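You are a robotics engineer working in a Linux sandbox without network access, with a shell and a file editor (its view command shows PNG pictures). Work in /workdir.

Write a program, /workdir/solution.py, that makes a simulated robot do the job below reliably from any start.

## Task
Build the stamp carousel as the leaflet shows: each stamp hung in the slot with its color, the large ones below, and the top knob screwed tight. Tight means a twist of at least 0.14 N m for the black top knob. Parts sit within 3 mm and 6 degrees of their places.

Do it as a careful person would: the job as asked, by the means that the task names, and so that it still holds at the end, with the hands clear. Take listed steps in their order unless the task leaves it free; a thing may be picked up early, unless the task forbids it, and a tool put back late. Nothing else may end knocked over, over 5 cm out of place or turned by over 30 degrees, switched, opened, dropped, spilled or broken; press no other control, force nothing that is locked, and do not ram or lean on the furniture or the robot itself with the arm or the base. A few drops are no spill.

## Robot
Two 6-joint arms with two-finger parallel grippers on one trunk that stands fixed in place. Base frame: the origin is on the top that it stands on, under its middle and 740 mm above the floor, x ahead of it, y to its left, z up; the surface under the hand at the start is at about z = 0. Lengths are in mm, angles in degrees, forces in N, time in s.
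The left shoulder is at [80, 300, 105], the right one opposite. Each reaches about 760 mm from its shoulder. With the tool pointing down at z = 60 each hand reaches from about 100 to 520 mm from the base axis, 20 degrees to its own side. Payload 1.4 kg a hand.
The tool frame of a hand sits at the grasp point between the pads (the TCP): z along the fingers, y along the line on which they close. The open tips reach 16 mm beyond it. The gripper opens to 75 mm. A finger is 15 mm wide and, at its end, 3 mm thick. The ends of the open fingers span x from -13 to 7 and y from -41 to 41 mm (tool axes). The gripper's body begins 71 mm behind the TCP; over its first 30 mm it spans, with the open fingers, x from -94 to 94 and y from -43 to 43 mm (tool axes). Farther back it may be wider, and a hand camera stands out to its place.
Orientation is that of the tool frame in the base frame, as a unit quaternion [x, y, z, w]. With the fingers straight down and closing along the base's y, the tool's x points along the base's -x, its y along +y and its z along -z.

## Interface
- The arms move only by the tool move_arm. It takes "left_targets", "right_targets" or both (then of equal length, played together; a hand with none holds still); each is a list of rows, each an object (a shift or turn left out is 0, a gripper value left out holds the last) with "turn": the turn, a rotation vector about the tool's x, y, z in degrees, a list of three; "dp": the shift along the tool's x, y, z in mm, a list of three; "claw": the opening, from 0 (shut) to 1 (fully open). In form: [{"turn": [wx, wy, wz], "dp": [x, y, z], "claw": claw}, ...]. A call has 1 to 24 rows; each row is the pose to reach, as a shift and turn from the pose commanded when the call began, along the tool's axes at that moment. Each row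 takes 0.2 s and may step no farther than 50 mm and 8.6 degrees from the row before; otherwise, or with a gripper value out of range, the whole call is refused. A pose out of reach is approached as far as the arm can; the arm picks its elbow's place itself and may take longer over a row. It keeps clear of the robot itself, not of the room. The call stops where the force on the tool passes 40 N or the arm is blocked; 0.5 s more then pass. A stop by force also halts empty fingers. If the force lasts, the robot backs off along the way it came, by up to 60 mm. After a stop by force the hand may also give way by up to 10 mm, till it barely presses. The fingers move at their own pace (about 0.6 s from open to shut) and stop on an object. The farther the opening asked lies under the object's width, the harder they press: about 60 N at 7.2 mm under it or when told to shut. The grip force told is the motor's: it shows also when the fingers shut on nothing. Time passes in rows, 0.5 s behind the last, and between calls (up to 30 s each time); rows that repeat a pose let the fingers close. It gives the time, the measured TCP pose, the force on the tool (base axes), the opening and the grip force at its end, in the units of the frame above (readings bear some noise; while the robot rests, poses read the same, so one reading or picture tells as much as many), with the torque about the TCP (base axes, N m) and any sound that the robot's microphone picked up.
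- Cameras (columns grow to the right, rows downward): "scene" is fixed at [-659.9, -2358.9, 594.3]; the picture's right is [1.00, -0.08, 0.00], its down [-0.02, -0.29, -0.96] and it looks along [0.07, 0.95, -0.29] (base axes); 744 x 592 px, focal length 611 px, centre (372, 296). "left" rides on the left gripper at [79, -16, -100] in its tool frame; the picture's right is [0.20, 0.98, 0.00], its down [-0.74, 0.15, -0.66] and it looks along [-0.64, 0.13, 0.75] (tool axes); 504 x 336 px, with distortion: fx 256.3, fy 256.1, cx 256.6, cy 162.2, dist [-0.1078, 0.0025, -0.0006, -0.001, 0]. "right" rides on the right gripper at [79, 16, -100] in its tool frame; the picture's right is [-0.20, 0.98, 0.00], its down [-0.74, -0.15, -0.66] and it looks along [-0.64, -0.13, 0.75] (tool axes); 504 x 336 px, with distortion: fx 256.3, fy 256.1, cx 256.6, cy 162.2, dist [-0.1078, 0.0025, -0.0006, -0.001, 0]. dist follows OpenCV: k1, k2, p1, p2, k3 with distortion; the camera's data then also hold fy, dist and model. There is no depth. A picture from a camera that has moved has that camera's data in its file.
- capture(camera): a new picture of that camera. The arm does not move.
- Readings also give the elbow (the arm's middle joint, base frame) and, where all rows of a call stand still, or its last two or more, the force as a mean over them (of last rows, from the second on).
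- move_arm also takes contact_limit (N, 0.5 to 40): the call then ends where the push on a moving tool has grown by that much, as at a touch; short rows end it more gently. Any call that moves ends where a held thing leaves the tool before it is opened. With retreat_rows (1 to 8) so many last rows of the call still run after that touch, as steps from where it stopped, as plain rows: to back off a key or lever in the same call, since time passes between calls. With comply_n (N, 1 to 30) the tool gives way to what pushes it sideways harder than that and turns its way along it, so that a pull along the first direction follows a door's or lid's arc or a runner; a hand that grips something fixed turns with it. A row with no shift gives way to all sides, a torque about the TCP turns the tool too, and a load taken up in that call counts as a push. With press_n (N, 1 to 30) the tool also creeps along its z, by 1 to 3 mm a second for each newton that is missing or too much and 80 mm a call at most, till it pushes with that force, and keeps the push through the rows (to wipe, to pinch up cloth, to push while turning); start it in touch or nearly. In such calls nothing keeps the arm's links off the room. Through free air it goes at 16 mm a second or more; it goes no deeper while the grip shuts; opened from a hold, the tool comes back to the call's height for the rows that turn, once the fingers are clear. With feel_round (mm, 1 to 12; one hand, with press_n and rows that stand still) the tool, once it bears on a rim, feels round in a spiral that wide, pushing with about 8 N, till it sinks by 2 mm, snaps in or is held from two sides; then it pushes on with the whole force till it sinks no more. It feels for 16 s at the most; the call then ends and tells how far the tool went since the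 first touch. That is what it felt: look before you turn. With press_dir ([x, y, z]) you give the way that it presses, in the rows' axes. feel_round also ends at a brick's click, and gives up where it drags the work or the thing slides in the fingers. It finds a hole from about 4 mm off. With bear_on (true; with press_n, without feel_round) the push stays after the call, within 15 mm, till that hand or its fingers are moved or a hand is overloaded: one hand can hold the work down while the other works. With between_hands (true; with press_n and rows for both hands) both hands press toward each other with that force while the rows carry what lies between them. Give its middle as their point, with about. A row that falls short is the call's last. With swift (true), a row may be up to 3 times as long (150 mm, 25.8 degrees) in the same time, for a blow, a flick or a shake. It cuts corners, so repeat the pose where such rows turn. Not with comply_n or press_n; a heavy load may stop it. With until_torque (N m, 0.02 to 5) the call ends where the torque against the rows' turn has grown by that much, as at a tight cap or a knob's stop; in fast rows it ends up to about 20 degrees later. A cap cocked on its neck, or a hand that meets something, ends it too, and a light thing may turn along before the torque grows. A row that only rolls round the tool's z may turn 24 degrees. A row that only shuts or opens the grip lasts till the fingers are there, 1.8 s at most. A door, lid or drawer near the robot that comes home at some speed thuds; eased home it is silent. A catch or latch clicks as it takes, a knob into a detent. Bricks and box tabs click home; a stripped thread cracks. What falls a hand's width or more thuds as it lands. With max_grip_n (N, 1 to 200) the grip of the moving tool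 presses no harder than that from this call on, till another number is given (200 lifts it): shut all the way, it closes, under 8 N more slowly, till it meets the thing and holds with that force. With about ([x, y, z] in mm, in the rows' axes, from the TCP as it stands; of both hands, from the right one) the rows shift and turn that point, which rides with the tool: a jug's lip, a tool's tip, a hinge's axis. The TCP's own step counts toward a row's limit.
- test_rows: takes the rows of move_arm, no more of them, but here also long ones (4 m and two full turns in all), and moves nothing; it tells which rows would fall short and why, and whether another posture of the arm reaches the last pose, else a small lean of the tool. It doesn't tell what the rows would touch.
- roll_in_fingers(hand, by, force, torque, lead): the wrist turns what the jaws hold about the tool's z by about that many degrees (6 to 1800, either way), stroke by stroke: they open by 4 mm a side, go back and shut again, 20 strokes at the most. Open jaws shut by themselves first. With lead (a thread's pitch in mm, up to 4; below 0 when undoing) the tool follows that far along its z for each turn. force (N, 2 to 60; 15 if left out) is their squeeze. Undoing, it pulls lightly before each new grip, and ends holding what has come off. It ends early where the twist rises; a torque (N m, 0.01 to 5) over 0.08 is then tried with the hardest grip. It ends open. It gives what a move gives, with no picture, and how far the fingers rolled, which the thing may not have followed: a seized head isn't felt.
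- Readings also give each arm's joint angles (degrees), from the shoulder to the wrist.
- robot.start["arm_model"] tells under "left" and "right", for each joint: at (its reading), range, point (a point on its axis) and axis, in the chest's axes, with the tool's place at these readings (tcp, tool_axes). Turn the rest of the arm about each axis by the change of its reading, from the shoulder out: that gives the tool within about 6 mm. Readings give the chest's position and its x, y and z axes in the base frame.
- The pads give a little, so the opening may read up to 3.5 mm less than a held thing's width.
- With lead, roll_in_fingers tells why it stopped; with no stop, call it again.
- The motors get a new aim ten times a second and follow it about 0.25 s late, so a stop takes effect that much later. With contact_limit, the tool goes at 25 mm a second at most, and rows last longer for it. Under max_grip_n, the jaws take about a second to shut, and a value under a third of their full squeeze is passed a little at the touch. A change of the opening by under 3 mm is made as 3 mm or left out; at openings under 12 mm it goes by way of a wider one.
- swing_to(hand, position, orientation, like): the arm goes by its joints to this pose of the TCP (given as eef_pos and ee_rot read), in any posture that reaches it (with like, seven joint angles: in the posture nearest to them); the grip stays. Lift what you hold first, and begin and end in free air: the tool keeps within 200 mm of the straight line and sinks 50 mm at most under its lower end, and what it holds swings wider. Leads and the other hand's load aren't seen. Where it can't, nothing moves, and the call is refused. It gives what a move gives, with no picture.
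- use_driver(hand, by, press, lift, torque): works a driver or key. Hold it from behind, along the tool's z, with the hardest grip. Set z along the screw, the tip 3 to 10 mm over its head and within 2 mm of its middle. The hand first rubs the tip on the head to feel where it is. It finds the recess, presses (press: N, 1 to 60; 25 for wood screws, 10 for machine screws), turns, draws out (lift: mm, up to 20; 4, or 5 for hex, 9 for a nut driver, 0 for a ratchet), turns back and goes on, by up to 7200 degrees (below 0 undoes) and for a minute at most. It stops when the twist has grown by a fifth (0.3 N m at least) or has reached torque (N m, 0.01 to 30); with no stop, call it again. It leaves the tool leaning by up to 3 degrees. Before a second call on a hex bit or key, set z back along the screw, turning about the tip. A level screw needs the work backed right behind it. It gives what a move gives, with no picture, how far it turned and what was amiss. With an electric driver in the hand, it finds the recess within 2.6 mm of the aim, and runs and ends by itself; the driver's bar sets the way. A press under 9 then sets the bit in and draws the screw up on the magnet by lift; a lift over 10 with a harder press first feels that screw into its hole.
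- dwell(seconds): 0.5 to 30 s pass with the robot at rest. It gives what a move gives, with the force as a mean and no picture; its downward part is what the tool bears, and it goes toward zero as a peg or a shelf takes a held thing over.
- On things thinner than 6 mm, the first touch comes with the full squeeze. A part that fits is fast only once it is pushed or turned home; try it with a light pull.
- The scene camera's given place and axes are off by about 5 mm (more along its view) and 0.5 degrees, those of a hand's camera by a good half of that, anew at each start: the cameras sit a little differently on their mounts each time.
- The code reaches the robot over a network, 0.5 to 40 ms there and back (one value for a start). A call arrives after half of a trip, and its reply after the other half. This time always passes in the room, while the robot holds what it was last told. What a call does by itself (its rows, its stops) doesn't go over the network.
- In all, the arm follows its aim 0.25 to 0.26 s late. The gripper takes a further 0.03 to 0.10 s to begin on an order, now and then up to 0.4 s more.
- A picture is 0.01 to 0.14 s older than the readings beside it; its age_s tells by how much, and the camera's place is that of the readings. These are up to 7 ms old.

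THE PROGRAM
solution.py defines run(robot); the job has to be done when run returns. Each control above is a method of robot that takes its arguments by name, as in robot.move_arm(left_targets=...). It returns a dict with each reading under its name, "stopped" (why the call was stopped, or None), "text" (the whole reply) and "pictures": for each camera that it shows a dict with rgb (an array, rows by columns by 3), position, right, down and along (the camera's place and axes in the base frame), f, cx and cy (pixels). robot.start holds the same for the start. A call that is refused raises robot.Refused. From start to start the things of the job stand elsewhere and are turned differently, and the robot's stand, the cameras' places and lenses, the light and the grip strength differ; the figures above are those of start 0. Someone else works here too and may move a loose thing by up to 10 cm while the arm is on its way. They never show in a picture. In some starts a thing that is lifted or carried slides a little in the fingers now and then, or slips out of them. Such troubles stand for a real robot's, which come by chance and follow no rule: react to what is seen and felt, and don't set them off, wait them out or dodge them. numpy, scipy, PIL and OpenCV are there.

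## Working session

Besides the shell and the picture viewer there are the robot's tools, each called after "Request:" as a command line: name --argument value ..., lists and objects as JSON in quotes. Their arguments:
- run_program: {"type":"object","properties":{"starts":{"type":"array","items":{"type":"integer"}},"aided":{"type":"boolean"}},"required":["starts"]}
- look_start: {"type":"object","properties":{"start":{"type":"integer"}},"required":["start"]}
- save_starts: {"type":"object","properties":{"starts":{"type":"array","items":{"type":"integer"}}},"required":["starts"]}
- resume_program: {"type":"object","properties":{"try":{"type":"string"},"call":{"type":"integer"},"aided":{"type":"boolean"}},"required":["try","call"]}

Start 0 reads:
clock: 0.0
left_eef_pos: [400.1, 292.9, 115.3]
left_ee_rot: [-0.005, 1.0, -0.009, 0.002]
left_wrist_force: [-0.5, -0.3, -0.7]
left_wrist_torque: [0.0, -0.03, 0.02]
left_width: 74.9
left_finger_force: 0.1
left_joint angles: [0.5, 24.9, 0.0, 76.3, 78.6, 89.0, 1.1]
left_elbow: [191.0, 299.0, 345.0]
right_eef_pos: [398.4, -293.9, 123.0]
right_ee_rot: [-0.001, 1.0, 0.009, -0.005]
right_wrist_force: [0.7, 0.3, -0.3]
right_wrist_torque: [-0.02, -0.01, 0.04]
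right_width: 74.9
right_finger_force: 0.0
right_joint angles: [0.5, 25.4, 0.0, 73.9, 81.2, 89.0, 0.4]
right_elbow: [193.1, -299.0, 343.0]
chest position: [-0.0, 0.1, 104.9]
chest axes: [[1.0, 0.0, 0.0], [0.0, 1.0, 0.0], [0.0, 0.0, 1.0]]
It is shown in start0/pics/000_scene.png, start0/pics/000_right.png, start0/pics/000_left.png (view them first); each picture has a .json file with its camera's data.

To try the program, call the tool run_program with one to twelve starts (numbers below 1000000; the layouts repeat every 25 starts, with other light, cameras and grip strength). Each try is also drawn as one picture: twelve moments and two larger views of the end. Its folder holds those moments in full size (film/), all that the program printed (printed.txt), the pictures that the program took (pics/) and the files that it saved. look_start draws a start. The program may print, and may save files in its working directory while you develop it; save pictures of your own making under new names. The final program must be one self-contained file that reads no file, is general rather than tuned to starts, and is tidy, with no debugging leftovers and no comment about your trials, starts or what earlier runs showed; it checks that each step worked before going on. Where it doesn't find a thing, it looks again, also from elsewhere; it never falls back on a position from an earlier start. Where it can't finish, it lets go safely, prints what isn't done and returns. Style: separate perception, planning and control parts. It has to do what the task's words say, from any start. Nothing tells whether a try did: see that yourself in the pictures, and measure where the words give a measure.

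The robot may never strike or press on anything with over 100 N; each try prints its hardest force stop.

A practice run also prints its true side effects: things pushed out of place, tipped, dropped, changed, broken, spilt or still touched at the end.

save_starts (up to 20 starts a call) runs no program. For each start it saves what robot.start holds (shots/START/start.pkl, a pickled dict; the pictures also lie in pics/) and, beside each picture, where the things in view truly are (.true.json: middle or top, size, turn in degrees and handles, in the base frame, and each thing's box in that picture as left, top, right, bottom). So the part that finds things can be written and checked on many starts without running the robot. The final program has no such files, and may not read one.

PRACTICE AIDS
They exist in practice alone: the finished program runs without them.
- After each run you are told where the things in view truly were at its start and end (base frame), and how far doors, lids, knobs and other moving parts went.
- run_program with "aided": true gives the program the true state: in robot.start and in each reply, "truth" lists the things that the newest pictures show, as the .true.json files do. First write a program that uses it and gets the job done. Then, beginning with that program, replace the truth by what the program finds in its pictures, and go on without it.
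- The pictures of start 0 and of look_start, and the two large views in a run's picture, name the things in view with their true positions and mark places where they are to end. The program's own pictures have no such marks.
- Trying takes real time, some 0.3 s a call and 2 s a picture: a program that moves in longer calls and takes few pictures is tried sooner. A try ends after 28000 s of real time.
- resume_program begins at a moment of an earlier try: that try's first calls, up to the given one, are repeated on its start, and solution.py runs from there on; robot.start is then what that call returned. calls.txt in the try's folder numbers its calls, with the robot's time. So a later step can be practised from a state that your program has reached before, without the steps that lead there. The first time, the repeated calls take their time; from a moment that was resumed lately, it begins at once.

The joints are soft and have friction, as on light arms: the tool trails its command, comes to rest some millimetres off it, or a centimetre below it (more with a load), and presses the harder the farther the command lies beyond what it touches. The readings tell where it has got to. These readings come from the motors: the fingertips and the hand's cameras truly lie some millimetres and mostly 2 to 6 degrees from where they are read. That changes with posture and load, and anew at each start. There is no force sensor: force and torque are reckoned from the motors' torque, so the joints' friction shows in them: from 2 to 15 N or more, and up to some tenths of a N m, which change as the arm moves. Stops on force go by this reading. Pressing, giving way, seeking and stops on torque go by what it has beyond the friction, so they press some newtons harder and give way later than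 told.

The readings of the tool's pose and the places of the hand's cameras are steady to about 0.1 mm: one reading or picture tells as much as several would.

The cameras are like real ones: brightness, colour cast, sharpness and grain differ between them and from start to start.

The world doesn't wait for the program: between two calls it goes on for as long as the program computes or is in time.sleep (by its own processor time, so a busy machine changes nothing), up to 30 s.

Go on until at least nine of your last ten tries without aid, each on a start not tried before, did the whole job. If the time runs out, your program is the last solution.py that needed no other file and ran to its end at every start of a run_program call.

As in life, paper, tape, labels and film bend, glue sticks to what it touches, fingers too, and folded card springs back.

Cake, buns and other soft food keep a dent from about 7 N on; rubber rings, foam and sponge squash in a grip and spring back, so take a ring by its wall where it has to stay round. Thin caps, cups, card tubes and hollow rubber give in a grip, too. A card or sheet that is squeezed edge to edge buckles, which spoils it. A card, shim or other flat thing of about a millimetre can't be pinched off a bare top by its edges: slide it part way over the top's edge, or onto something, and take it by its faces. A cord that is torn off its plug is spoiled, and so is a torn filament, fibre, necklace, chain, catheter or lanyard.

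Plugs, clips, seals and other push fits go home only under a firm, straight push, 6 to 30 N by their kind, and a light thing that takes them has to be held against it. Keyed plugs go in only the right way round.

```bash
cd /workdir; ls -laR . | head -60; cat start0/pics/*.json; nproc; free -g; python3 -V
```

```text
.:
total 16
drwxr-xr-x  4 agent agent 4096 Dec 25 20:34 .
drwxr-xr-x 22 root  root  4096 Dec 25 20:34 ..
drwxr-xr-x  2 agent agent 4096 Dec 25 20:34 pics
drwxr-xr-x  3 agent agent 4096 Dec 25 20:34 start0

./pics:
total 8
drwxr-xr-x 2 agent agent 4096 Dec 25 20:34 .
drwxr-xr-x 4 agent agent 4096 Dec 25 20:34 ..

./start0:
total 12
drwxr-xr-x 3 agent agent 4096 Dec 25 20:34 .
drwxr-xr-x 4 agent agent 4096 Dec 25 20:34 ..
drwxr-xr-x 2 agent agent 4096 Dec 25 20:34 pics

./start0/pics:
total 1020
drwxr-xr-x 2 agent agent   4096 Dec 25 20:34 .
drwxr-xr-x 3 agent agent   4096 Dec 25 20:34 ..
-rw-r--r-- 1 agent agent    275 Jan  1  1970 000_left.json
-rw-r--r-- 1 agent agent 183093 Jan  1  1970 000_left.png
-rw-r--r-- 1 agent agent    275 Jan  1  1970 000_right.json
-rw-r--r-- 1 agent agent 228733 Jan  1  1970 000_right.png
-rw-r--r-- 1 agent agent    198 Jan  1  1970 000_scene.json
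-rw-r--r-- 1 agent agent 608255 Jan  1  1970 000_scene.png
{"position": [321.2, 276.8, 217.2], "right": [-0.2119, 0.9771, -0.0165], "down": [0.7349, 0.1704, 0.6564], "along": [0.6442, 0.1271, -0.7541], "f": 256.3, "cx": 256.6, "cy": 162.2, "fy": 256.1, "dist": [-0.1078, 0.0025, -0.0006, -0.001, 0], "model": "radial", "age_s": 0.044}{"position": [321.1, -279.1, 224.7], "right": [0.2022, 0.9792, 0.0163], "down": [0.7453, -0.1647, 0.646], "along": [0.6353, -0.1185, -0.7631], "f": 256.3, "cx": 256.6, "cy": 162.2, "fy": 256.1, "dist": [-0.1078, 0.0025, -0.0006, -0.001, 0], "model": "radial", "age_s": 0.044}{"position": [-659.9, -2358.9, 594.3], "right": [0.9971, -0.0759, 0.0], "down": [-0.0224, -0.2938, -0.9556], "along": [0.0726, 0.9528, -0.2947], "f": 611.4, "cx": 372.0, "cy": 296.0, "age_s": 0.031}2
               total        used        free      shared  buff/cache   available
Mem:               3           0           3           0           0           3
Swap:              0           0           0
Python 3.13.15
```

View /workdir/start0/pics/000_scene.png

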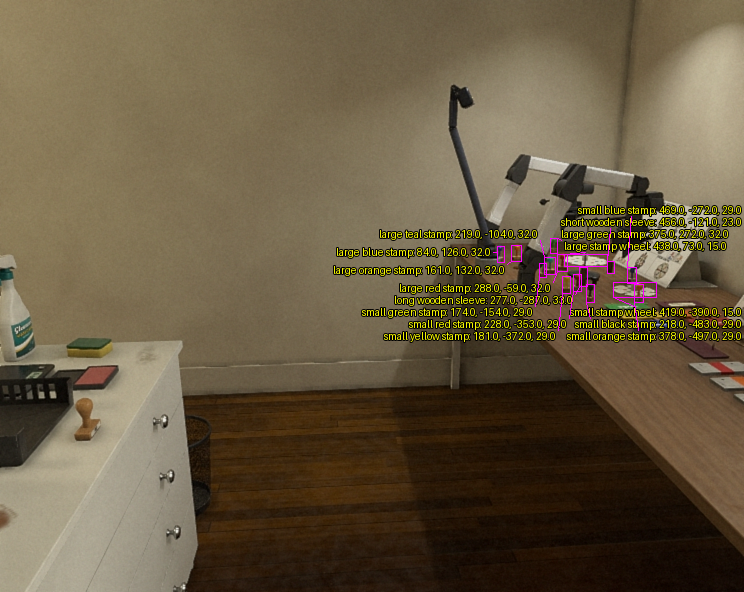

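View /workdir/start0/pics/000_right.png

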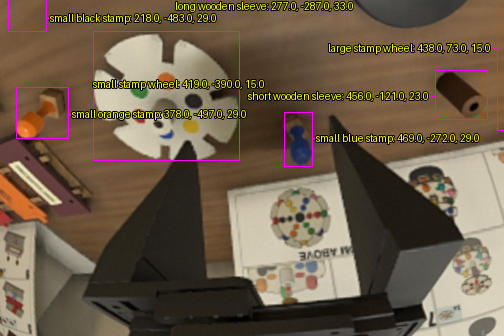

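View /workdir/start0/pics/000_left.png

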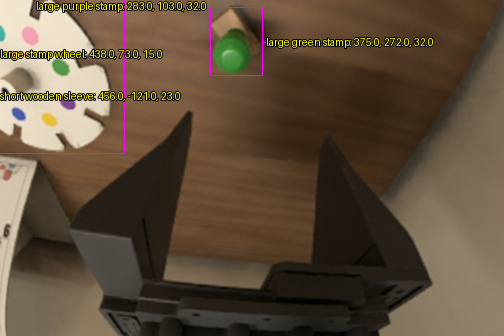

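Request:
save_starts --starts '[0,1,2,3,4,5,6,7,8,9,10,11,12,13,14,15,16,17,18,19]'

```text
shots/0: start.pkl, pics/000_scene.true.json, pics/000_right.true.json, pics/000_left.true.json
shots/1: start.pkl, pics/000_scene.true.json, pics/000_right.true.json, pics/000_left.true.json
shots/2: start.pkl, pics/000_scene.true.json, pics/000_right.true.json, pics/000_left.true.json
shots/3: start.pkl, pics/000_scene.true.json, pics/000_right.true.json, pics/000_left.true.json
shots/4: start.pkl, pics/000_scene.true.json, pics/000_right.true.json, pics/000_left.true.json
shots/5: start.pkl, pics/000_scene.true.json, pics/000_right.true.json, pics/000_left.true.json
shots/6: start.pkl, pics/000_scene.true.json, pics/000_right.true.json, pics/000_left.true.json
shots/7: start.pkl, pics/000_scene.true.json, pics/000_right.true.json, pics/000_left.true.json
shots/8: start.pkl, pics/000_scene.true.json, pics/000_right.true.json, pics/000_left.true.json
shots/9: start.pkl, pics/000_scene.true.json, pics/000_right.true.json, pics/000_left.true.json
shots/10: start.pkl, pics/000_scene.true.json, pics/000_right.true.json, pics/000_left.true.json
shots/11: start.pkl, pics/000_scene.true.json, pics/000_right.true.json, pics/000_left.true.json
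shots/12: start.pkl, pics/000_scene.true.json, pics/000_right.true.json, pics/000_left.true.json
shots/13: start.pkl, pics/000_scene.true.json, pics/000_right.true.json, pics/000_left.true.json
shots/14: start.pkl, pics/000_scene.true.json, pics/000_right.true.json, pics/000_left.true.json
shots/15: start.pkl, pics/000_scene.true.json, pics/000_right.true.json, pics/000_left.true.json
shots/16: start.pkl, pics/000_scene.true.json, pics/000_right.true.json, pics/000_left.true.json
shots/17: start.pkl, pics/000_scene.true.json, pics/000_right.true.json, pics/000_left.true.json
shots/18: start.pkl, pics/000_scene.true.json, pics/000_right.true.json, pics/000_left.true.json
shots/19: start.pkl, pics/000_scene.true.json, pics/000_right.true.json, pics/000_left.true.json
```

Request:
look_start --start 1

```text
clock: 0.0
left_eef_pos: [399.6, 293.0, 115.0]
left_ee_rot: [-0.005, 1.0, -0.01, 0.004]
left_wrist_force: [-0.6, 0.0, -0.6]
left_wrist_torque: [0.01, -0.03, 0.05]
left_width: 75.0
left_finger_force: 0.1
left_joint angles: [0.5, 24.7, 0.0, 76.7, 78.3, 88.9, 1.1]
left_elbow: [189.7, 299.0, 344.9]
right_eef_pos: [399.0, -292.5, 122.0]
right_ee_rot: [0.004, 1.0, 0.01, -0.005]
right_wrist_force: [-0.6, 0.5, -0.1]
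right_wrist_torque: [0.02, -0.02, -0.02]
right_width: 75.0
right_finger_force: 0.1
right_joint angles: [0.6, 25.6, 0.0, 73.9, 81.1, 88.9, 1.1]
right_elbow: [194.1, -298.9, 343.1]
chest position: [-0.3, 0.2, 104.9]
chest axes: [[1.0, 0.0, 0.0], [0.0, 1.0, 0.0], [0.0, 0.0, 1.0]]
pictures: runs/002_start1/pics/000_scene.png, runs/002_start1/pics/000_right.png, runs/002_start1/pics/000_left.png
```

```bash
cd /workdir; ls -R shots/0 runs; for c in scene left right; do cat shots/0/pics/000_$c.true.json; echo; echo; done; python3 -c "
import pickle
d=pickle.load(open('shots/0/start.pkl','rb'))
for k,v in d.items():
    if k=='pictures':
        for c,p in v.items(): print(c,{a:(b if a!='rgb' else b.shape) for a,b in p.items()})
    else: print(k,repr(v))
"; pip list 2>/dev/null; which gcc g++ cc clang
```

```text
runs:
002_start1

runs/002_start1:
pics

runs/002_start1/pics:
000_left.json
000_left.png
000_right.json
000_right.png
000_scene.json
000_scene.png

shots/0:
pics
start.pkl

shots/0/pics:
000_left.json
000_left.png
000_left.true.json
000_right.json
000_right.png
000_right.true.json
000_scene.json
000_scene.png
000_scene.true.json
{"time_s": 0.0, "things": [{"name": "long wooden sleeve", "centre": [277.0, -287.0, 33.0], "size": [22.0, 22.0, 65.0], "yaw": -9.0, "tilt": 0, "foot_top_z": [0.0, 65.0], "box": [579, 267, 587, 286]}, {"name": "large stamp wheel", "centre": [438.0, 73.0, 15.0], "size": [175.0, 175.0, 30.0], "yaw": -72.0, "tilt": 0, "foot_top_z": [0.0, 30.0], "box": [564, 254, 607, 266]}, {"name": "large red stamp", "centre": [288.0, -59.0, 32.0], "size": [38.0, 23.0, 64.0], "yaw": 160.0, "tilt": 0, "foot_top_z": [0.0, 64.0], "box": [557, 254, 567, 271]}, {"name": "large blue stamp", "centre": [84.0, 126.0, 32.0], "size": [38.0, 23.0, 64.0], "yaw": -72.0, "tilt":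 0, "foot_top_z": [0.0, 64.0], "box": [497, 246, 504, 262]}, {"name": "large purple stamp", "centre": [283.0, 103.0, 32.0], "size": [38.0, 23.0, 64.0], "yaw": -103.0, "tilt": 0, "foot_top_z": [0.0, 64.0]}, {"name": "large green stamp", "centre": [375.0, 272.0, 32.0], "size": [38.0, 23.0, 64.0], "yaw": -136.0, "tilt": 0, "foot_top_z": [0.0, 64.0], "box": [550, 238, 557, 253]}, {"name": "large teal stamp", "centre": [219.0, -104.0, 32.0], "size": [38.0, 23.0, 64.0], "yaw": 171.0, "tilt": 0, "foot_top_z": [0.0, 64.0], "box": [544, 257, 555, 274]}, {"name": "large orange stamp", "centre": [161.0, 132.0, 32.0], "size": [38.0, 23.0, 64.0], "yaw": -164.0, "tilt": 0, "foot_top_z": [0.0, 64.0], "box": [511, 245, 521, 261]}, {"name": "short wooden sleeve", "centre": [456.0, -121.0, 23.0], "size": [22.0, 22.0, 45.0], "yaw": 109.0, "tilt": 0, "foot_top_z": [0.0, 45.0], "box": [607, 261, 614, 273]}, {"name": "small stamp wheel", "centre": [419.0, -390.0, 15.0], "size": [139.0, 140.0, 30.0], "yaw": 91.0, "tilt": 0, "foot_top_z": [0.0, 30.0], "box": [613, 282, 656, 297]}, {"name": "small black stamp", "centre": [218.0, -483.0, 29.0], "size": [25.0, 19.0, 58.0], "yaw": -131.0, "tilt": 0, "foot_top_z": [0.0, 58.0], "box": [586, 284, 594, 302]}, {"name": "small orange stamp", "centre": [378.0, -497.0, 29.0], "size": [25.0, 19.0, 58.0], "yaw": -32.0, "tilt": 0, "foot_top_z": [0.0, 58.0], "box": [634, 284, 643, 302]}, {"name": "small green stamp", "centre": [174.0, -154.0, 29.0], "size": [25.0, 19.0, 58.0], "yaw": -160.0, "tilt": 0, "foot_top_z": [0.0, 58.0], "box": [539, 263, 546, 277]}, {"name": "small red stamp", "centre": [228.0, -353.0, 29.0], "size": [25.0, 19.0, 58.0], "yaw": -9.0, "tilt": 0, "foot_top_z": [0.0, 58.0], "box": [573, 274, 581, 291]}, {"name": "small blue stamp", "centre":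 [469.0, -272.0, 29.0], "size": [25.0, 19.0, 58.0], "yaw": 21.0, "tilt": 0, "foot_top_z": [0.0, 58.0], "box": [627, 267, 636, 283]}, {"name": "small yellow stamp", "centre": [181.0, -372.0, 29.0], "size": [25.0, 19.0, 58.0], "yaw": 177.0, "tilt": 0, "foot_top_z": [0.0, 58.0], "box": [562, 276, 570, 293]}]}

{"time_s": 0.0, "things": [{"name": "long wooden sleeve", "centre": [277.0, -287.0, 33.0], "size": [22.0, 22.0, 65.0], "yaw": -9.0, "tilt": 0, "foot_top_z": [0.0, 65.0]}, {"name": "large stamp wheel", "centre": [438.0, 73.0, 15.0], "size": [175.0, 175.0, 30.0], "yaw": -72.0, "tilt": 0, "foot_top_z": [0.0, 30.0], "box": [-52, -48, 124, 153]}, {"name": "large red stamp", "centre": [288.0, -59.0, 32.0], "size": [38.0, 23.0, 64.0], "yaw": 160.0, "tilt": 0, "foot_top_z": [0.0, 64.0]}, {"name": "large blue stamp", "centre": [84.0, 126.0, 32.0], "size": [38.0, 23.0, 64.0], "yaw": -72.0, "tilt": 0, "foot_top_z": [0.0, 64.0]}, {"name": "large purple stamp", "centre": [283.0, 103.0, 32.0], "size": [38.0, 23.0, 64.0], "yaw": -103.0, "tilt": 0, "foot_top_z": [0.0, 64.0], "box": [36, -84, 58, -65]}, {"name": "large green stamp", "centre": [375.0, 272.0, 32.0], "size": [38.0, 23.0, 64.0], "yaw": -136.0, "tilt": 0, "foot_top_z": [0.0, 64.0], "box": [210, 7, 262, 75]}, {"name": "large teal stamp", "centre": [219.0, -104.0, 32.0], "size": [38.0, 23.0, 64.0], "yaw": 171.0, "tilt": 0, "foot_top_z": [0.0, 64.0]}, {"name": "large orange stamp", "centre": [161.0, 132.0, 32.0], "size": [38.0, 23.0, 64.0], "yaw": -164.0, "tilt": 0, "foot_top_z": [0.0, 64.0]}, {"name": "short wooden sleeve", "centre": [456.0, -121.0, 23.0], "size": [22.0, 22.0, 45.0], "yaw": 109.0, "tilt": 0, "foot_top_z": [0.0, 45.0], "box": [-55, 81, -36, 117]}, {"name": "small stamp wheel", "centre": [419.0, -390.0, 15.0],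 "size": [139.0, 140.0, 30.0], "yaw": 91.0, "tilt": 0, "foot_top_z": [0.0, 30.0]}, {"name": "small black stamp", "centre": [218.0, -483.0, 29.0], "size": [25.0, 19.0, 58.0], "yaw": -131.0, "tilt": 0, "foot_top_z": [0.0, 58.0]}, {"name": "small orange stamp", "centre": [378.0, -497.0, 29.0], "size": [25.0, 19.0, 58.0], "yaw": -32.0, "tilt": 0, "foot_top_z": [0.0, 58.0]}, {"name": "small green stamp", "centre": [174.0, -154.0, 29.0], "size": [25.0, 19.0, 58.0], "yaw": -160.0, "tilt": 0, "foot_top_z": [0.0, 58.0]}, {"name": "small red stamp", "centre": [228.0, -353.0, 29.0], "size": [25.0, 19.0, 58.0], "yaw": -9.0, "tilt": 0, "foot_top_z": [0.0, 58.0]}, {"name": "small blue stamp", "centre": [469.0, -272.0, 29.0], "size": [25.0, 19.0, 58.0], "yaw": 21.0, "tilt": 0, "foot_top_z": [0.0, 58.0]}, {"name": "small yellow stamp", "centre": [181.0, -372.0, 29.0], "size": [25.0, 19.0, 58.0], "yaw": 177.0, "tilt": 0, "foot_top_z": [0.0, 58.0]}]}

{"time_s": 0.0, "things": [{"name": "long wooden sleeve", "centre": [277.0, -287.0, 33.0], "size": [22.0, 22.0, 65.0], "yaw": -9.0, "tilt": 0, "foot_top_z": [0.0, 65.0], "box": [175, -131, 241, -88]}, {"name": "large stamp wheel", "centre": [438.0, 73.0, 15.0], "size": [175.0, 175.0, 30.0], "yaw": -72.0, "tilt": 0, "foot_top_z": [0.0, 30.0], "box": [497, -33, 551, 130]}, {"name": "large red stamp", "centre": [288.0, -59.0, 32.0], "size": [38.0, 23.0, 64.0], "yaw": 160.0, "tilt": 0, "foot_top_z": [0.0, 64.0]}, {"name": "large blue stamp", "centre": [84.0, 126.0, 32.0], "size": [38.0, 23.0, 64.0], "yaw": -72.0, "tilt": 0, "foot_top_z": [0.0, 64.0]}, {"name": "large purple stamp", "centre": [283.0, 103.0, 32.0], "size": [38.0, 23.0, 64.0], "yaw": -103.0, "tilt": 0, "foot_top_z": [0.0, 64.0]}, {"name": "large green stamp", "centre": [375.0, 272.0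, 32.0], "size": [38.0, 23.0, 64.0], "yaw": -136.0, "tilt": 0, "foot_top_z": [0.0, 64.0]}, {"name": "large teal stamp", "centre": [219.0, -104.0, 32.0], "size": [38.0, 23.0, 64.0], "yaw": 171.0, "tilt": 0, "foot_top_z": [0.0, 64.0]}, {"name": "large orange stamp", "centre": [161.0, 132.0, 32.0], "size": [38.0, 23.0, 64.0], "yaw": -164.0, "tilt": 0, "foot_top_z": [0.0, 64.0]}, {"name": "short wooden sleeve", "centre": [456.0, -121.0, 23.0], "size": [22.0, 22.0, 45.0], "yaw": 109.0, "tilt": 0, "foot_top_z": [0.0, 45.0], "box": [435, 70, 487, 119]}, {"name": "small stamp wheel", "centre": [419.0, -390.0, 15.0], "size": [139.0, 140.0, 30.0], "yaw": 91.0, "tilt": 0, "foot_top_z": [0.0, 30.0], "box": [93, 31, 239, 160]}, {"name": "small black stamp", "centre": [218.0, -483.0, 29.0], "size": [25.0, 19.0, 58.0], "yaw": -131.0, "tilt": 0, "foot_top_z": [0.0, 58.0], "box": [8, -47, 46, 31]}, {"name": "small orange stamp", "centre": [378.0, -497.0, 29.0], "size": [25.0, 19.0, 58.0], "yaw": -32.0, "tilt": 0, "foot_top_z": [0.0, 58.0], "box": [16, 87, 68, 138]}, {"name": "small green stamp", "centre": [174.0, -154.0, 29.0], "size": [25.0, 19.0, 58.0], "yaw": -160.0, "tilt": 0, "foot_top_z": [0.0, 58.0]}, {"name": "small red stamp", "centre": [228.0, -353.0, 29.0], "size": [25.0, 19.0, 58.0], "yaw": -9.0, "tilt": 0, "foot_top_z": [0.0, 58.0]}, {"name": "small blue stamp", "centre": [469.0, -272.0, 29.0], "size": [25.0, 19.0, 58.0], "yaw": 21.0, "tilt": 0, "foot_top_z": [0.0, 58.0], "box": [284, 112, 312, 166]}, {"name": "small yellow stamp", "centre": [181.0, -372.0, 29.0], "size": [25.0, 19.0, 58.0], "yaw": 177.0, "tilt": 0, "foot_top_z": [0.0, 58.0]}]}

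stopped None
text 'clock: 0.0\nleft_eef_pos: [400.1, 292.9, 115.3]\nleft_ee_rot: [-0.005, 1.0, -0.009, 0.002]\nleft_wrist_force: [-0.5, -0.3, -0.7]\nleft_wrist_torque: [0.0, -0.03, 0.02]\nleft_width: 74.9\nleft_finger_force: 0.1\nleft_joint angles: [0.5, 24.9, 0.0, 76.3, 78.6, 89.0, 1.1]\nleft_elbow: [191.0, 299.0, 345.0]\nright_eef_pos: [398.4, -293.9, 123.0]\nright_ee_rot: [-0.001, 1.0, 0.009, -0.005]\nright_wrist_force: [0.7, 0.3, -0.3]\nright_wrist_torque: [-0.02, -0.01, 0.04]\nright_width: 74.9\nright_finger_force: 0.0\nright_joint angles: [0.5, 25.4, 0.0, 73.9, 81.2, 89.0, 0.4]\nright_elbow: [193.1, -299.0, 343.0]\nchest position: [-0.0, 0.1, 104.9]\nchest axes: [[1.0, 0.0, 0.0], [0.0, 1.0, 0.0], [0.0, 0.0, 1.0]]'
clock 0.0
left_eef_pos [400.1, 292.9, 115.3]
left_ee_rot [-0.005, 1.0, -0.009, 0.002]
left_wrist_force [-0.5, -0.3, -0.7]
left_wrist_torque [0.0, -0.03, 0.02]
left_width 74.9
left_finger_force 0.1
left_joint angles [0.5, 24.9, 0.0, 76.3, 78.6, 89.0, 1.1]
left_elbow [191.0, 299.0, 345.0]
right_eef_pos [398.4, -293.9, 123.0]
right_ee_rot [-0.001, 1.0, 0.009, -0.005]
right_wrist_force [0.7, 0.3, -0.3]
right_wrist_torque [-0.02, -0.01, 0.04]
right_width 74.9
right_finger_force 0.0
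right_joint angles [0.5, 25.4, 0.0, 73.9, 81.2, 89.0, 0.4]
right_elbow [193.1, -299.0, 343.0]
chest position [-0.0, 0.1, 104.9]
chest axes [[1.0, 0.0, 0.0], [0.0, 1.0, 0.0], [0.0, 0.0, 1.0]]
scene {'position': array([ -659.9, -2358.9,   594.3]), 'right': array([ 0.9971, -0.0759,  0.    ]), 'down': array([-0.0224, -0.2938, -0.9556]), 'along': array([ 0.0726,  0.9528, -0.2947]), 'f': 611.4, 'cx': 372.0, 'cy': 296.0, 'age_s': 0.031, 'rgb': (592, 744, 3)}
right {'position': array([ 321.1, -279.1,  224.7]), 'right': array([0.2022, 0.9792, 0.0163]), 'down': array([ 0.7453, -0.1647,  0.646 ]), 'along': array([ 0.6353, -0.1185, -0.7631]), 'f': 256.3, 'cx': 256.6, 'cy': 162.2, 'fy': 256.1, 'dist': array([-0.1078,  0.0025, -0.0006, -0.001 ,  0.    ]), 'model': 'radial', 'age_s': 0.044, 'rgb': (336, 504, 3)}
left {'position': array([321.2, 276.8, 217.2]), 'right': array([-0.2119,  0.9771, -0.0165]), 'down': array([0.7349, 0.1704, 0.6564]), 'along': array([ 0.6442,  0.1271, -0.7541]), 'f': 256.3, 'cx': 256.6, 'cy': 162.2, 'fy': 256.1, 'dist': array([-0.1078,  0.0025, -0.0006, -0.001 ,  0.    ]), 'model': 'radial', 'age_s': 0.044, 'rgb': (336, 504, 3)}
arm_model {'left': {'at': [0.54, 24.87, 0.0, 76.29, 78.63, 89.0, 1.11], 'range': [[-148.0, 173.0], [-88.0, 118.0], [0.0, 0.0], [2.0, 175.0], [-88.0, 88.0], [2.0, 178.0], [-118.0, 118.0]], 'point': [[60.0, 300.0, -40.9], [80.0, 299.8, 0.0], [80.0, 299.8, 0.0], [191.0, 298.7, 239.5], [443.0, 296.3, 251.0], [482.8, 296.0, 177.1], [443.4, 295.7, 141.7]], 'axis': [[0.0, 0.0, -1.0], [0.0095, 1.0, 0.0], [0.0, 0.0, 0.0], [0.0095, 1.0, 0.0], [0.0095, 1.0, 0.0], [1.0, -0.0095, 0.0036], [-0.0034, 0.0174, 0.9998]], 'slides': [False, False, False, False, False, False, False], 'tcp': [399.8, 293.0, 10.5], 'tool_axes': [[-0.9999, -0.0098, -0.0032], [-0.0098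, 0.9998, -0.0175], [0.0034, -0.0174, -0.9998]]}, 'right': {'at': [0.5, 25.43, 0.0, 73.95, 81.2, 88.99, 0.43], 'range': [[-148.0, 173.0], [-88.0, 118.0], [0.0, 0.0], [2.0, 175.0], [-88.0, 88.0], [2.0, 178.0], [-118.0, 118.0]], 'point': [[60.0, -300.0, -40.9], [80.0, -299.8, 0.0], [80.0, -299.8, 0.0], [193.4, -298.8, 238.5], [444.9, -296.6, 257.7], [483.6, -296.3, 183.3], [443.7, -296.0, 148.4]], 'axis': [[0.0, 0.0, 1.0], [-0.0087, 1.0, 0.0], [0.0, 0.0, 0.0], [-0.0087, 1.0, 0.0], [-0.0087, 1.0, 0.0], [-0.9999, -0.0087, 0.0101], [-0.0103, 0.0175, -0.9998]], 'slides': [False, False, False, False, False, False, False], 'tcp': [398.4, -293.8, 17.9], 'tool_axes': [[-0.9999, -0.0013, 0.0103], [-0.0011, 0.9998, 0.0175], [-0.0103, 0.0175, -0.9998]]}}which: no gcc in (/usr/local/sbin:/usr/local/bin:/usr/sbin:/usr/bin:/sbin:/bin)
which: no g++ in (/usr/local/sbin:/usr/local/bin:/usr/sbin:/usr/bin:/sbin:/bin)
which: no cc in (/usr/local/sbin:/usr/local/bin:/usr/sbin:/usr/bin:/sbin:/bin)
which: no clang in (/usr/local/sbin:/usr/local/bin:/usr/sbin:/usr/bin:/sbin:/bin)
```

View /workdir/runs/002_start1/pics/000_scene.png

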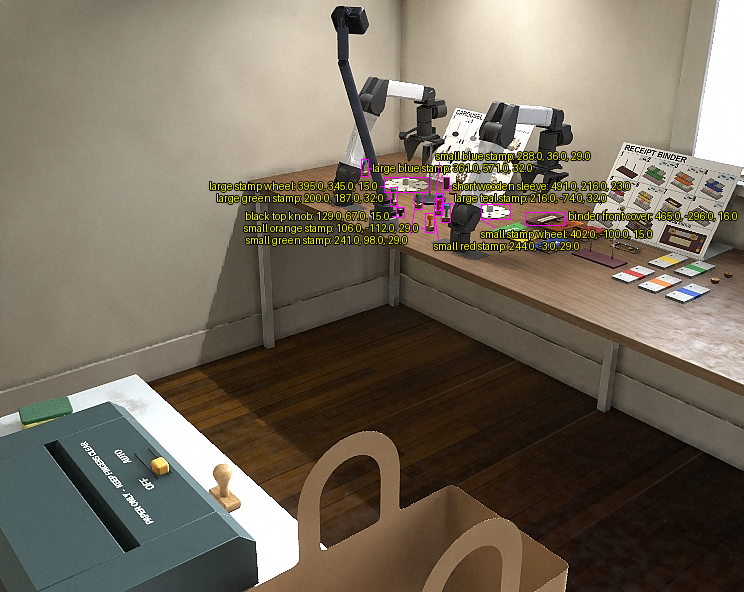

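```bash
cd /workdir; python3 - <<'E'
import json,glob
for s in range(20):
    th={}
    for c in ('scene','left','right'):
        for t in json.load(open(f'shots/{s}/pics/000_{c}.true.json'))['things']:
            th[t['name']]=t
    cam=json.load(open(f'shots/{s}/pics/000_scene.json'))
    print(s,len(th),cam['position'],cam['f'])
    if s<4:
      for n,t in sorted(th.items()):
        print('   ',n,t['centre'],t['size'],t['yaw'],t['tilt'],{k:v for k,v in t.items() if k not in('name','centre','size','yaw','tilt','box','foot_top_z')})
E
python3 -c "
import cv2,scipy,numpy,PIL;print(cv2.__version__,scipy.__version__,numpy.__version__,PIL.__version__)
import pkgutil;print([m.name for m in pkgutil.iter_modules() if 'site' in str(m.module_finder)])"
python3 - <<'E'
import cv2,numpy as np
ims=[]
for s in range(8):
    ims.append(np.hstack([cv2.imread(f'/workdir/shots/{s}/pics/000_{c}.png') for c in ('right','left')]))
cv2.imwrite('/tmp/a.png',np.vstack([np.hstack(ims[i:i+2]) for i in range(0,8,2)]))
E
```

```text
0 16 [-659.9, -2358.9, 594.3] 611.4
    large blue stamp [84.0, 126.0, 32.0] [38.0, 23.0, 64.0] -72.0 0 {}
    large green stamp [375.0, 272.0, 32.0] [38.0, 23.0, 64.0] -136.0 0 {}
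    large orange stamp [161.0, 132.0, 32.0] [38.0, 23.0, 64.0] -164.0 0 {}
    large purple stamp [283.0, 103.0, 32.0] [38.0, 23.0, 64.0] -103.0 0 {}
    large red stamp [288.0, -59.0, 32.0] [38.0, 23.0, 64.0] 160.0 0 {}
    large stamp wheel [438.0, 73.0, 15.0] [175.0, 175.0, 30.0] -72.0 0 {}
    large teal stamp [219.0, -104.0, 32.0] [38.0, 23.0, 64.0] 171.0 0 {}
    long wooden sleeve [277.0, -287.0, 33.0] [22.0, 22.0, 65.0] -9.0 0 {}
    short wooden sleeve [456.0, -121.0, 23.0] [22.0, 22.0, 45.0] 109.0 0 {}
    small black stamp [218.0, -483.0, 29.0] [25.0, 19.0, 58.0] -131.0 0 {}
    small blue stamp [469.0, -272.0, 29.0] [25.0, 19.0, 58.0] 21.0 0 {}
    small green stamp [174.0, -154.0, 29.0] [25.0, 19.0, 58.0] -160.0 0 {}
    small orange stamp [378.0, -497.0, 29.0] [25.0, 19.0, 58.0] -32.0 0 {}
    small red stamp [228.0, -353.0, 29.0] [25.0, 19.0, 58.0] -9.0 0 {}
    small stamp wheel [419.0, -390.0, 15.0] [139.0, 140.0, 30.0] 91.0 0 {}
    small yellow stamp [181.0, -372.0, 29.0] [25.0, 19.0, 58.0] 177.0 0 {}
1 16 [-1640.2, -1985.9, 875.4] 813.3
    binder front cover [465.0, -296.0, 16.0] [136.0, 56.0, 5.0] 0.0 0 {}
    black top knob [129.0, 67.0, 15.0] [30.0, 30.0, 30.0] 180.0 0 {}
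    brass collar [460.0, 148.0, 4.0] [28.0, 28.0, 8.0] 132.0 0 {}
    large blue stamp [361.0, 571.0, 32.0] [38.0, 23.0, 64.0] -74.0 0 {}
    large green stamp [200.0, 187.0, 32.0] [38.0, 23.0, 64.0] 57.0 0 {}
    large pink stamp [375.0, 504.0, 32.0] [38.0, 23.0, 64.0] 77.0 0 {}
    large stamp wheel [395.0, 345.0, 15.0] [175.0, 175.0, 30.0] -85.0 0 {}
    large teal stamp [216.0, -74.0, 32.0] [38.0, 23.0, 64.0] 139.0 0 {}
    long wooden sleeve [399.0, 21.0, 33.0] [22.0, 22.0, 65.0] 35.0 0 {}
    short wooden sleeve [491.0, 216.0, 23.0] [22.0, 22.0, 45.0] 70.0 0 {}
    small blue stamp [288.0, 36.0, 29.0] [25.0, 19.0, 58.0] -68.0 0 {}
    small green stamp [241.0, 98.0, 29.0] [25.0, 19.0, 58.0] 117.0 0 {}
    small orange stamp [106.0, -112.0, 29.0] [25.0, 19.0, 58.0] -84.0 0 {}
    small red stamp [244.0, -3.0, 29.0] [25.0, 19.0, 58.0] -15.0 0 {}
    small stamp wheel [402.0, -100.0, 15.0] [139.0, 140.0, 30.0] -17.0 0 {}
    small yellow stamp [473.0, 34.0, 29.0] [25.0, 19.0, 58.0] 111.0 0 {}
2 16 [-1452.1, -2358.4, 1013.6] 813.3
    large blue stamp [287.0, 244.0, 32.0] [38.0, 23.0, 64.0] -133.0 0 {}
    large orange stamp [248.0, -6.0, 32.0] [38.0, 23.0, 64.0] -179.0 0 {}
    large purple stamp [360.0, 257.0, 32.0] [38.0, 23.0, 64.0] 30.0 0 {}
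    large red stamp [202.0, 120.0, 32.0] [38.0, 23.0, 64.0] -40.0 0 {}
    large stamp wheel [418.0, 87.0, 15.0] [175.0, 175.0, 30.0] -61.0 0 {}
    large teal stamp [175.0, -56.0, 32.0] [38.0, 23.0, 64.0] -137.0 0 {}
    large yellow stamp [193.0, 195.0, 32.0] [38.0, 23.0, 64.0] 139.0 0 {}
    long wooden sleeve [476.0, -91.0, 33.0] [22.0, 22.0, 65.0] -72.0 0 {}
    short wooden sleeve [306.0, -420.0, 23.0] [22.0, 22.0, 45.0] 98.0 0 {}
    small black stamp [303.0, -279.0, 29.0] [25.0, 19.0, 58.0] 1.0 0 {}
    small blue stamp [258.0, -523.0, 29.0] [25.0, 19.0, 58.0] 25.0 0 {}
    small green stamp [379.0, -275.0, 29.0] [25.0, 19.0, 58.0] -148.0 0 {}
    small orange stamp [217.0, -438.0, 29.0] [25.0, 19.0, 58.0] -146.0 0 {}
    small red stamp [432.0, -105.0, 29.0] [25.0, 19.0, 58.0] 9.0 0 {}
    small stamp wheel [450.0, -395.0, 15.0] [139.0, 140.0, 30.0] -70.0 0 {}
    small yellow stamp [428.0, -243.0, 29.0] [25.0, 19.0, 58.0] -115.0 0 {}
3 16 [-1398.1, -1701.1, 731.9] 766.8
    large blue stamp [204.0, 440.0, 32.0] [38.0, 23.0, 64.0] 66.0 0 {}
    large green stamp [164.0, 152.0, 32.0] [38.0, 23.0, 64.0] 4.0 0 {}
    large orange stamp [183.0, 330.0, 32.0] [38.0, 23.0, 64.0] 102.0 0 {}
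    large pink stamp [274.0, 565.0, 32.0] [38.0, 23.0, 64.0] 101.0 0 {}
    large purple stamp [105.0, 473.0, 32.0] [38.0, 23.0, 64.0] -73.0 0 {}
    large red stamp [135.0, 217.0, 32.0] [38.0, 23.0, 64.0] 7.0 0 {}
    large stamp wheel [424.0, 380.0, 15.0] [175.0, 175.0, 30.0] -82.0 0 {}
    large teal stamp [214.0, 81.0, 32.0] [38.0, 23.0, 64.0] -81.0 0 {}
    large yellow stamp [301.0, 26.0, 32.0] [38.0, 23.0, 64.0] -92.0 0 {}
    long wooden sleeve [462.0, 149.0, 33.0] [22.0, 22.0, 65.0] 68.0 0 {}
    short wooden sleeve [221.0, 10.0, 23.0] [22.0, 22.0, 45.0] -107.0 0 {}
    small blue stamp [416.0, -177.0, 29.0] [25.0, 19.0, 58.0] 11.0 0 {}
    small green stamp [110.0, -44.0, 29.0] [25.0, 19.0, 58.0] -28.0 0 {}
    small orange stamp [315.0, -164.0, 29.0] [25.0, 19.0, 58.0] 161.0 0 {}
    small red stamp [150.0, 23.0, 29.0] [25.0, 19.0, 58.0] -152.0 0 {}
    small stamp wheel [415.0, -24.0, 15.0] [139.0, 140.0, 30.0] 82.0 0 {}
4 16 [-621.4, -2369.2, 548.0] 597.9
5 16 [-939.3, -2501.0, 898.3] 813.3
6 16 [-91.8, 11.7, 626.2] 315.3
7 16 [-1398.3, -1831.0, 895.1] 813.3
8 16 [-1614.3, -1438.1, 681.3] 813.3
9 16 [-759.5, -2437.1, 696.6] 795.2
10 16 [-1298.7, -1832.0, 498.7] 813.3
11 16 [-1122.0, -2230.2, 481.3] 752.9
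12 16 [-1086.7, -2324.6, 763.5] 813.3
13 16 [-782.5, -2148.4, 517.5] 624.4
14 16 [-921.2, -1965.6, 945.0] 730.4
15 16 [-1093.9, -1481.2, 686.7] 538.5
16 16 [-1415.7, -2825.2, 837.4] 813.3
17 16 [-973.5, -2139.2, 709.4] 718.3
18 16 [-1621.4, -2782.8, 584.4] 813.3
19 16 [-1066.9, -2518.8, 808.5] 813.3
4.12.0 1.16.1 2.3.5 12.3.0
['OpenGL', 'PIL', 'absl', 'etils', 'fsspec', 'glfw', 'importlib_resources', 'mujoco', 'numpy', 'scipy', 'typing_extensions', 'zipp']
```

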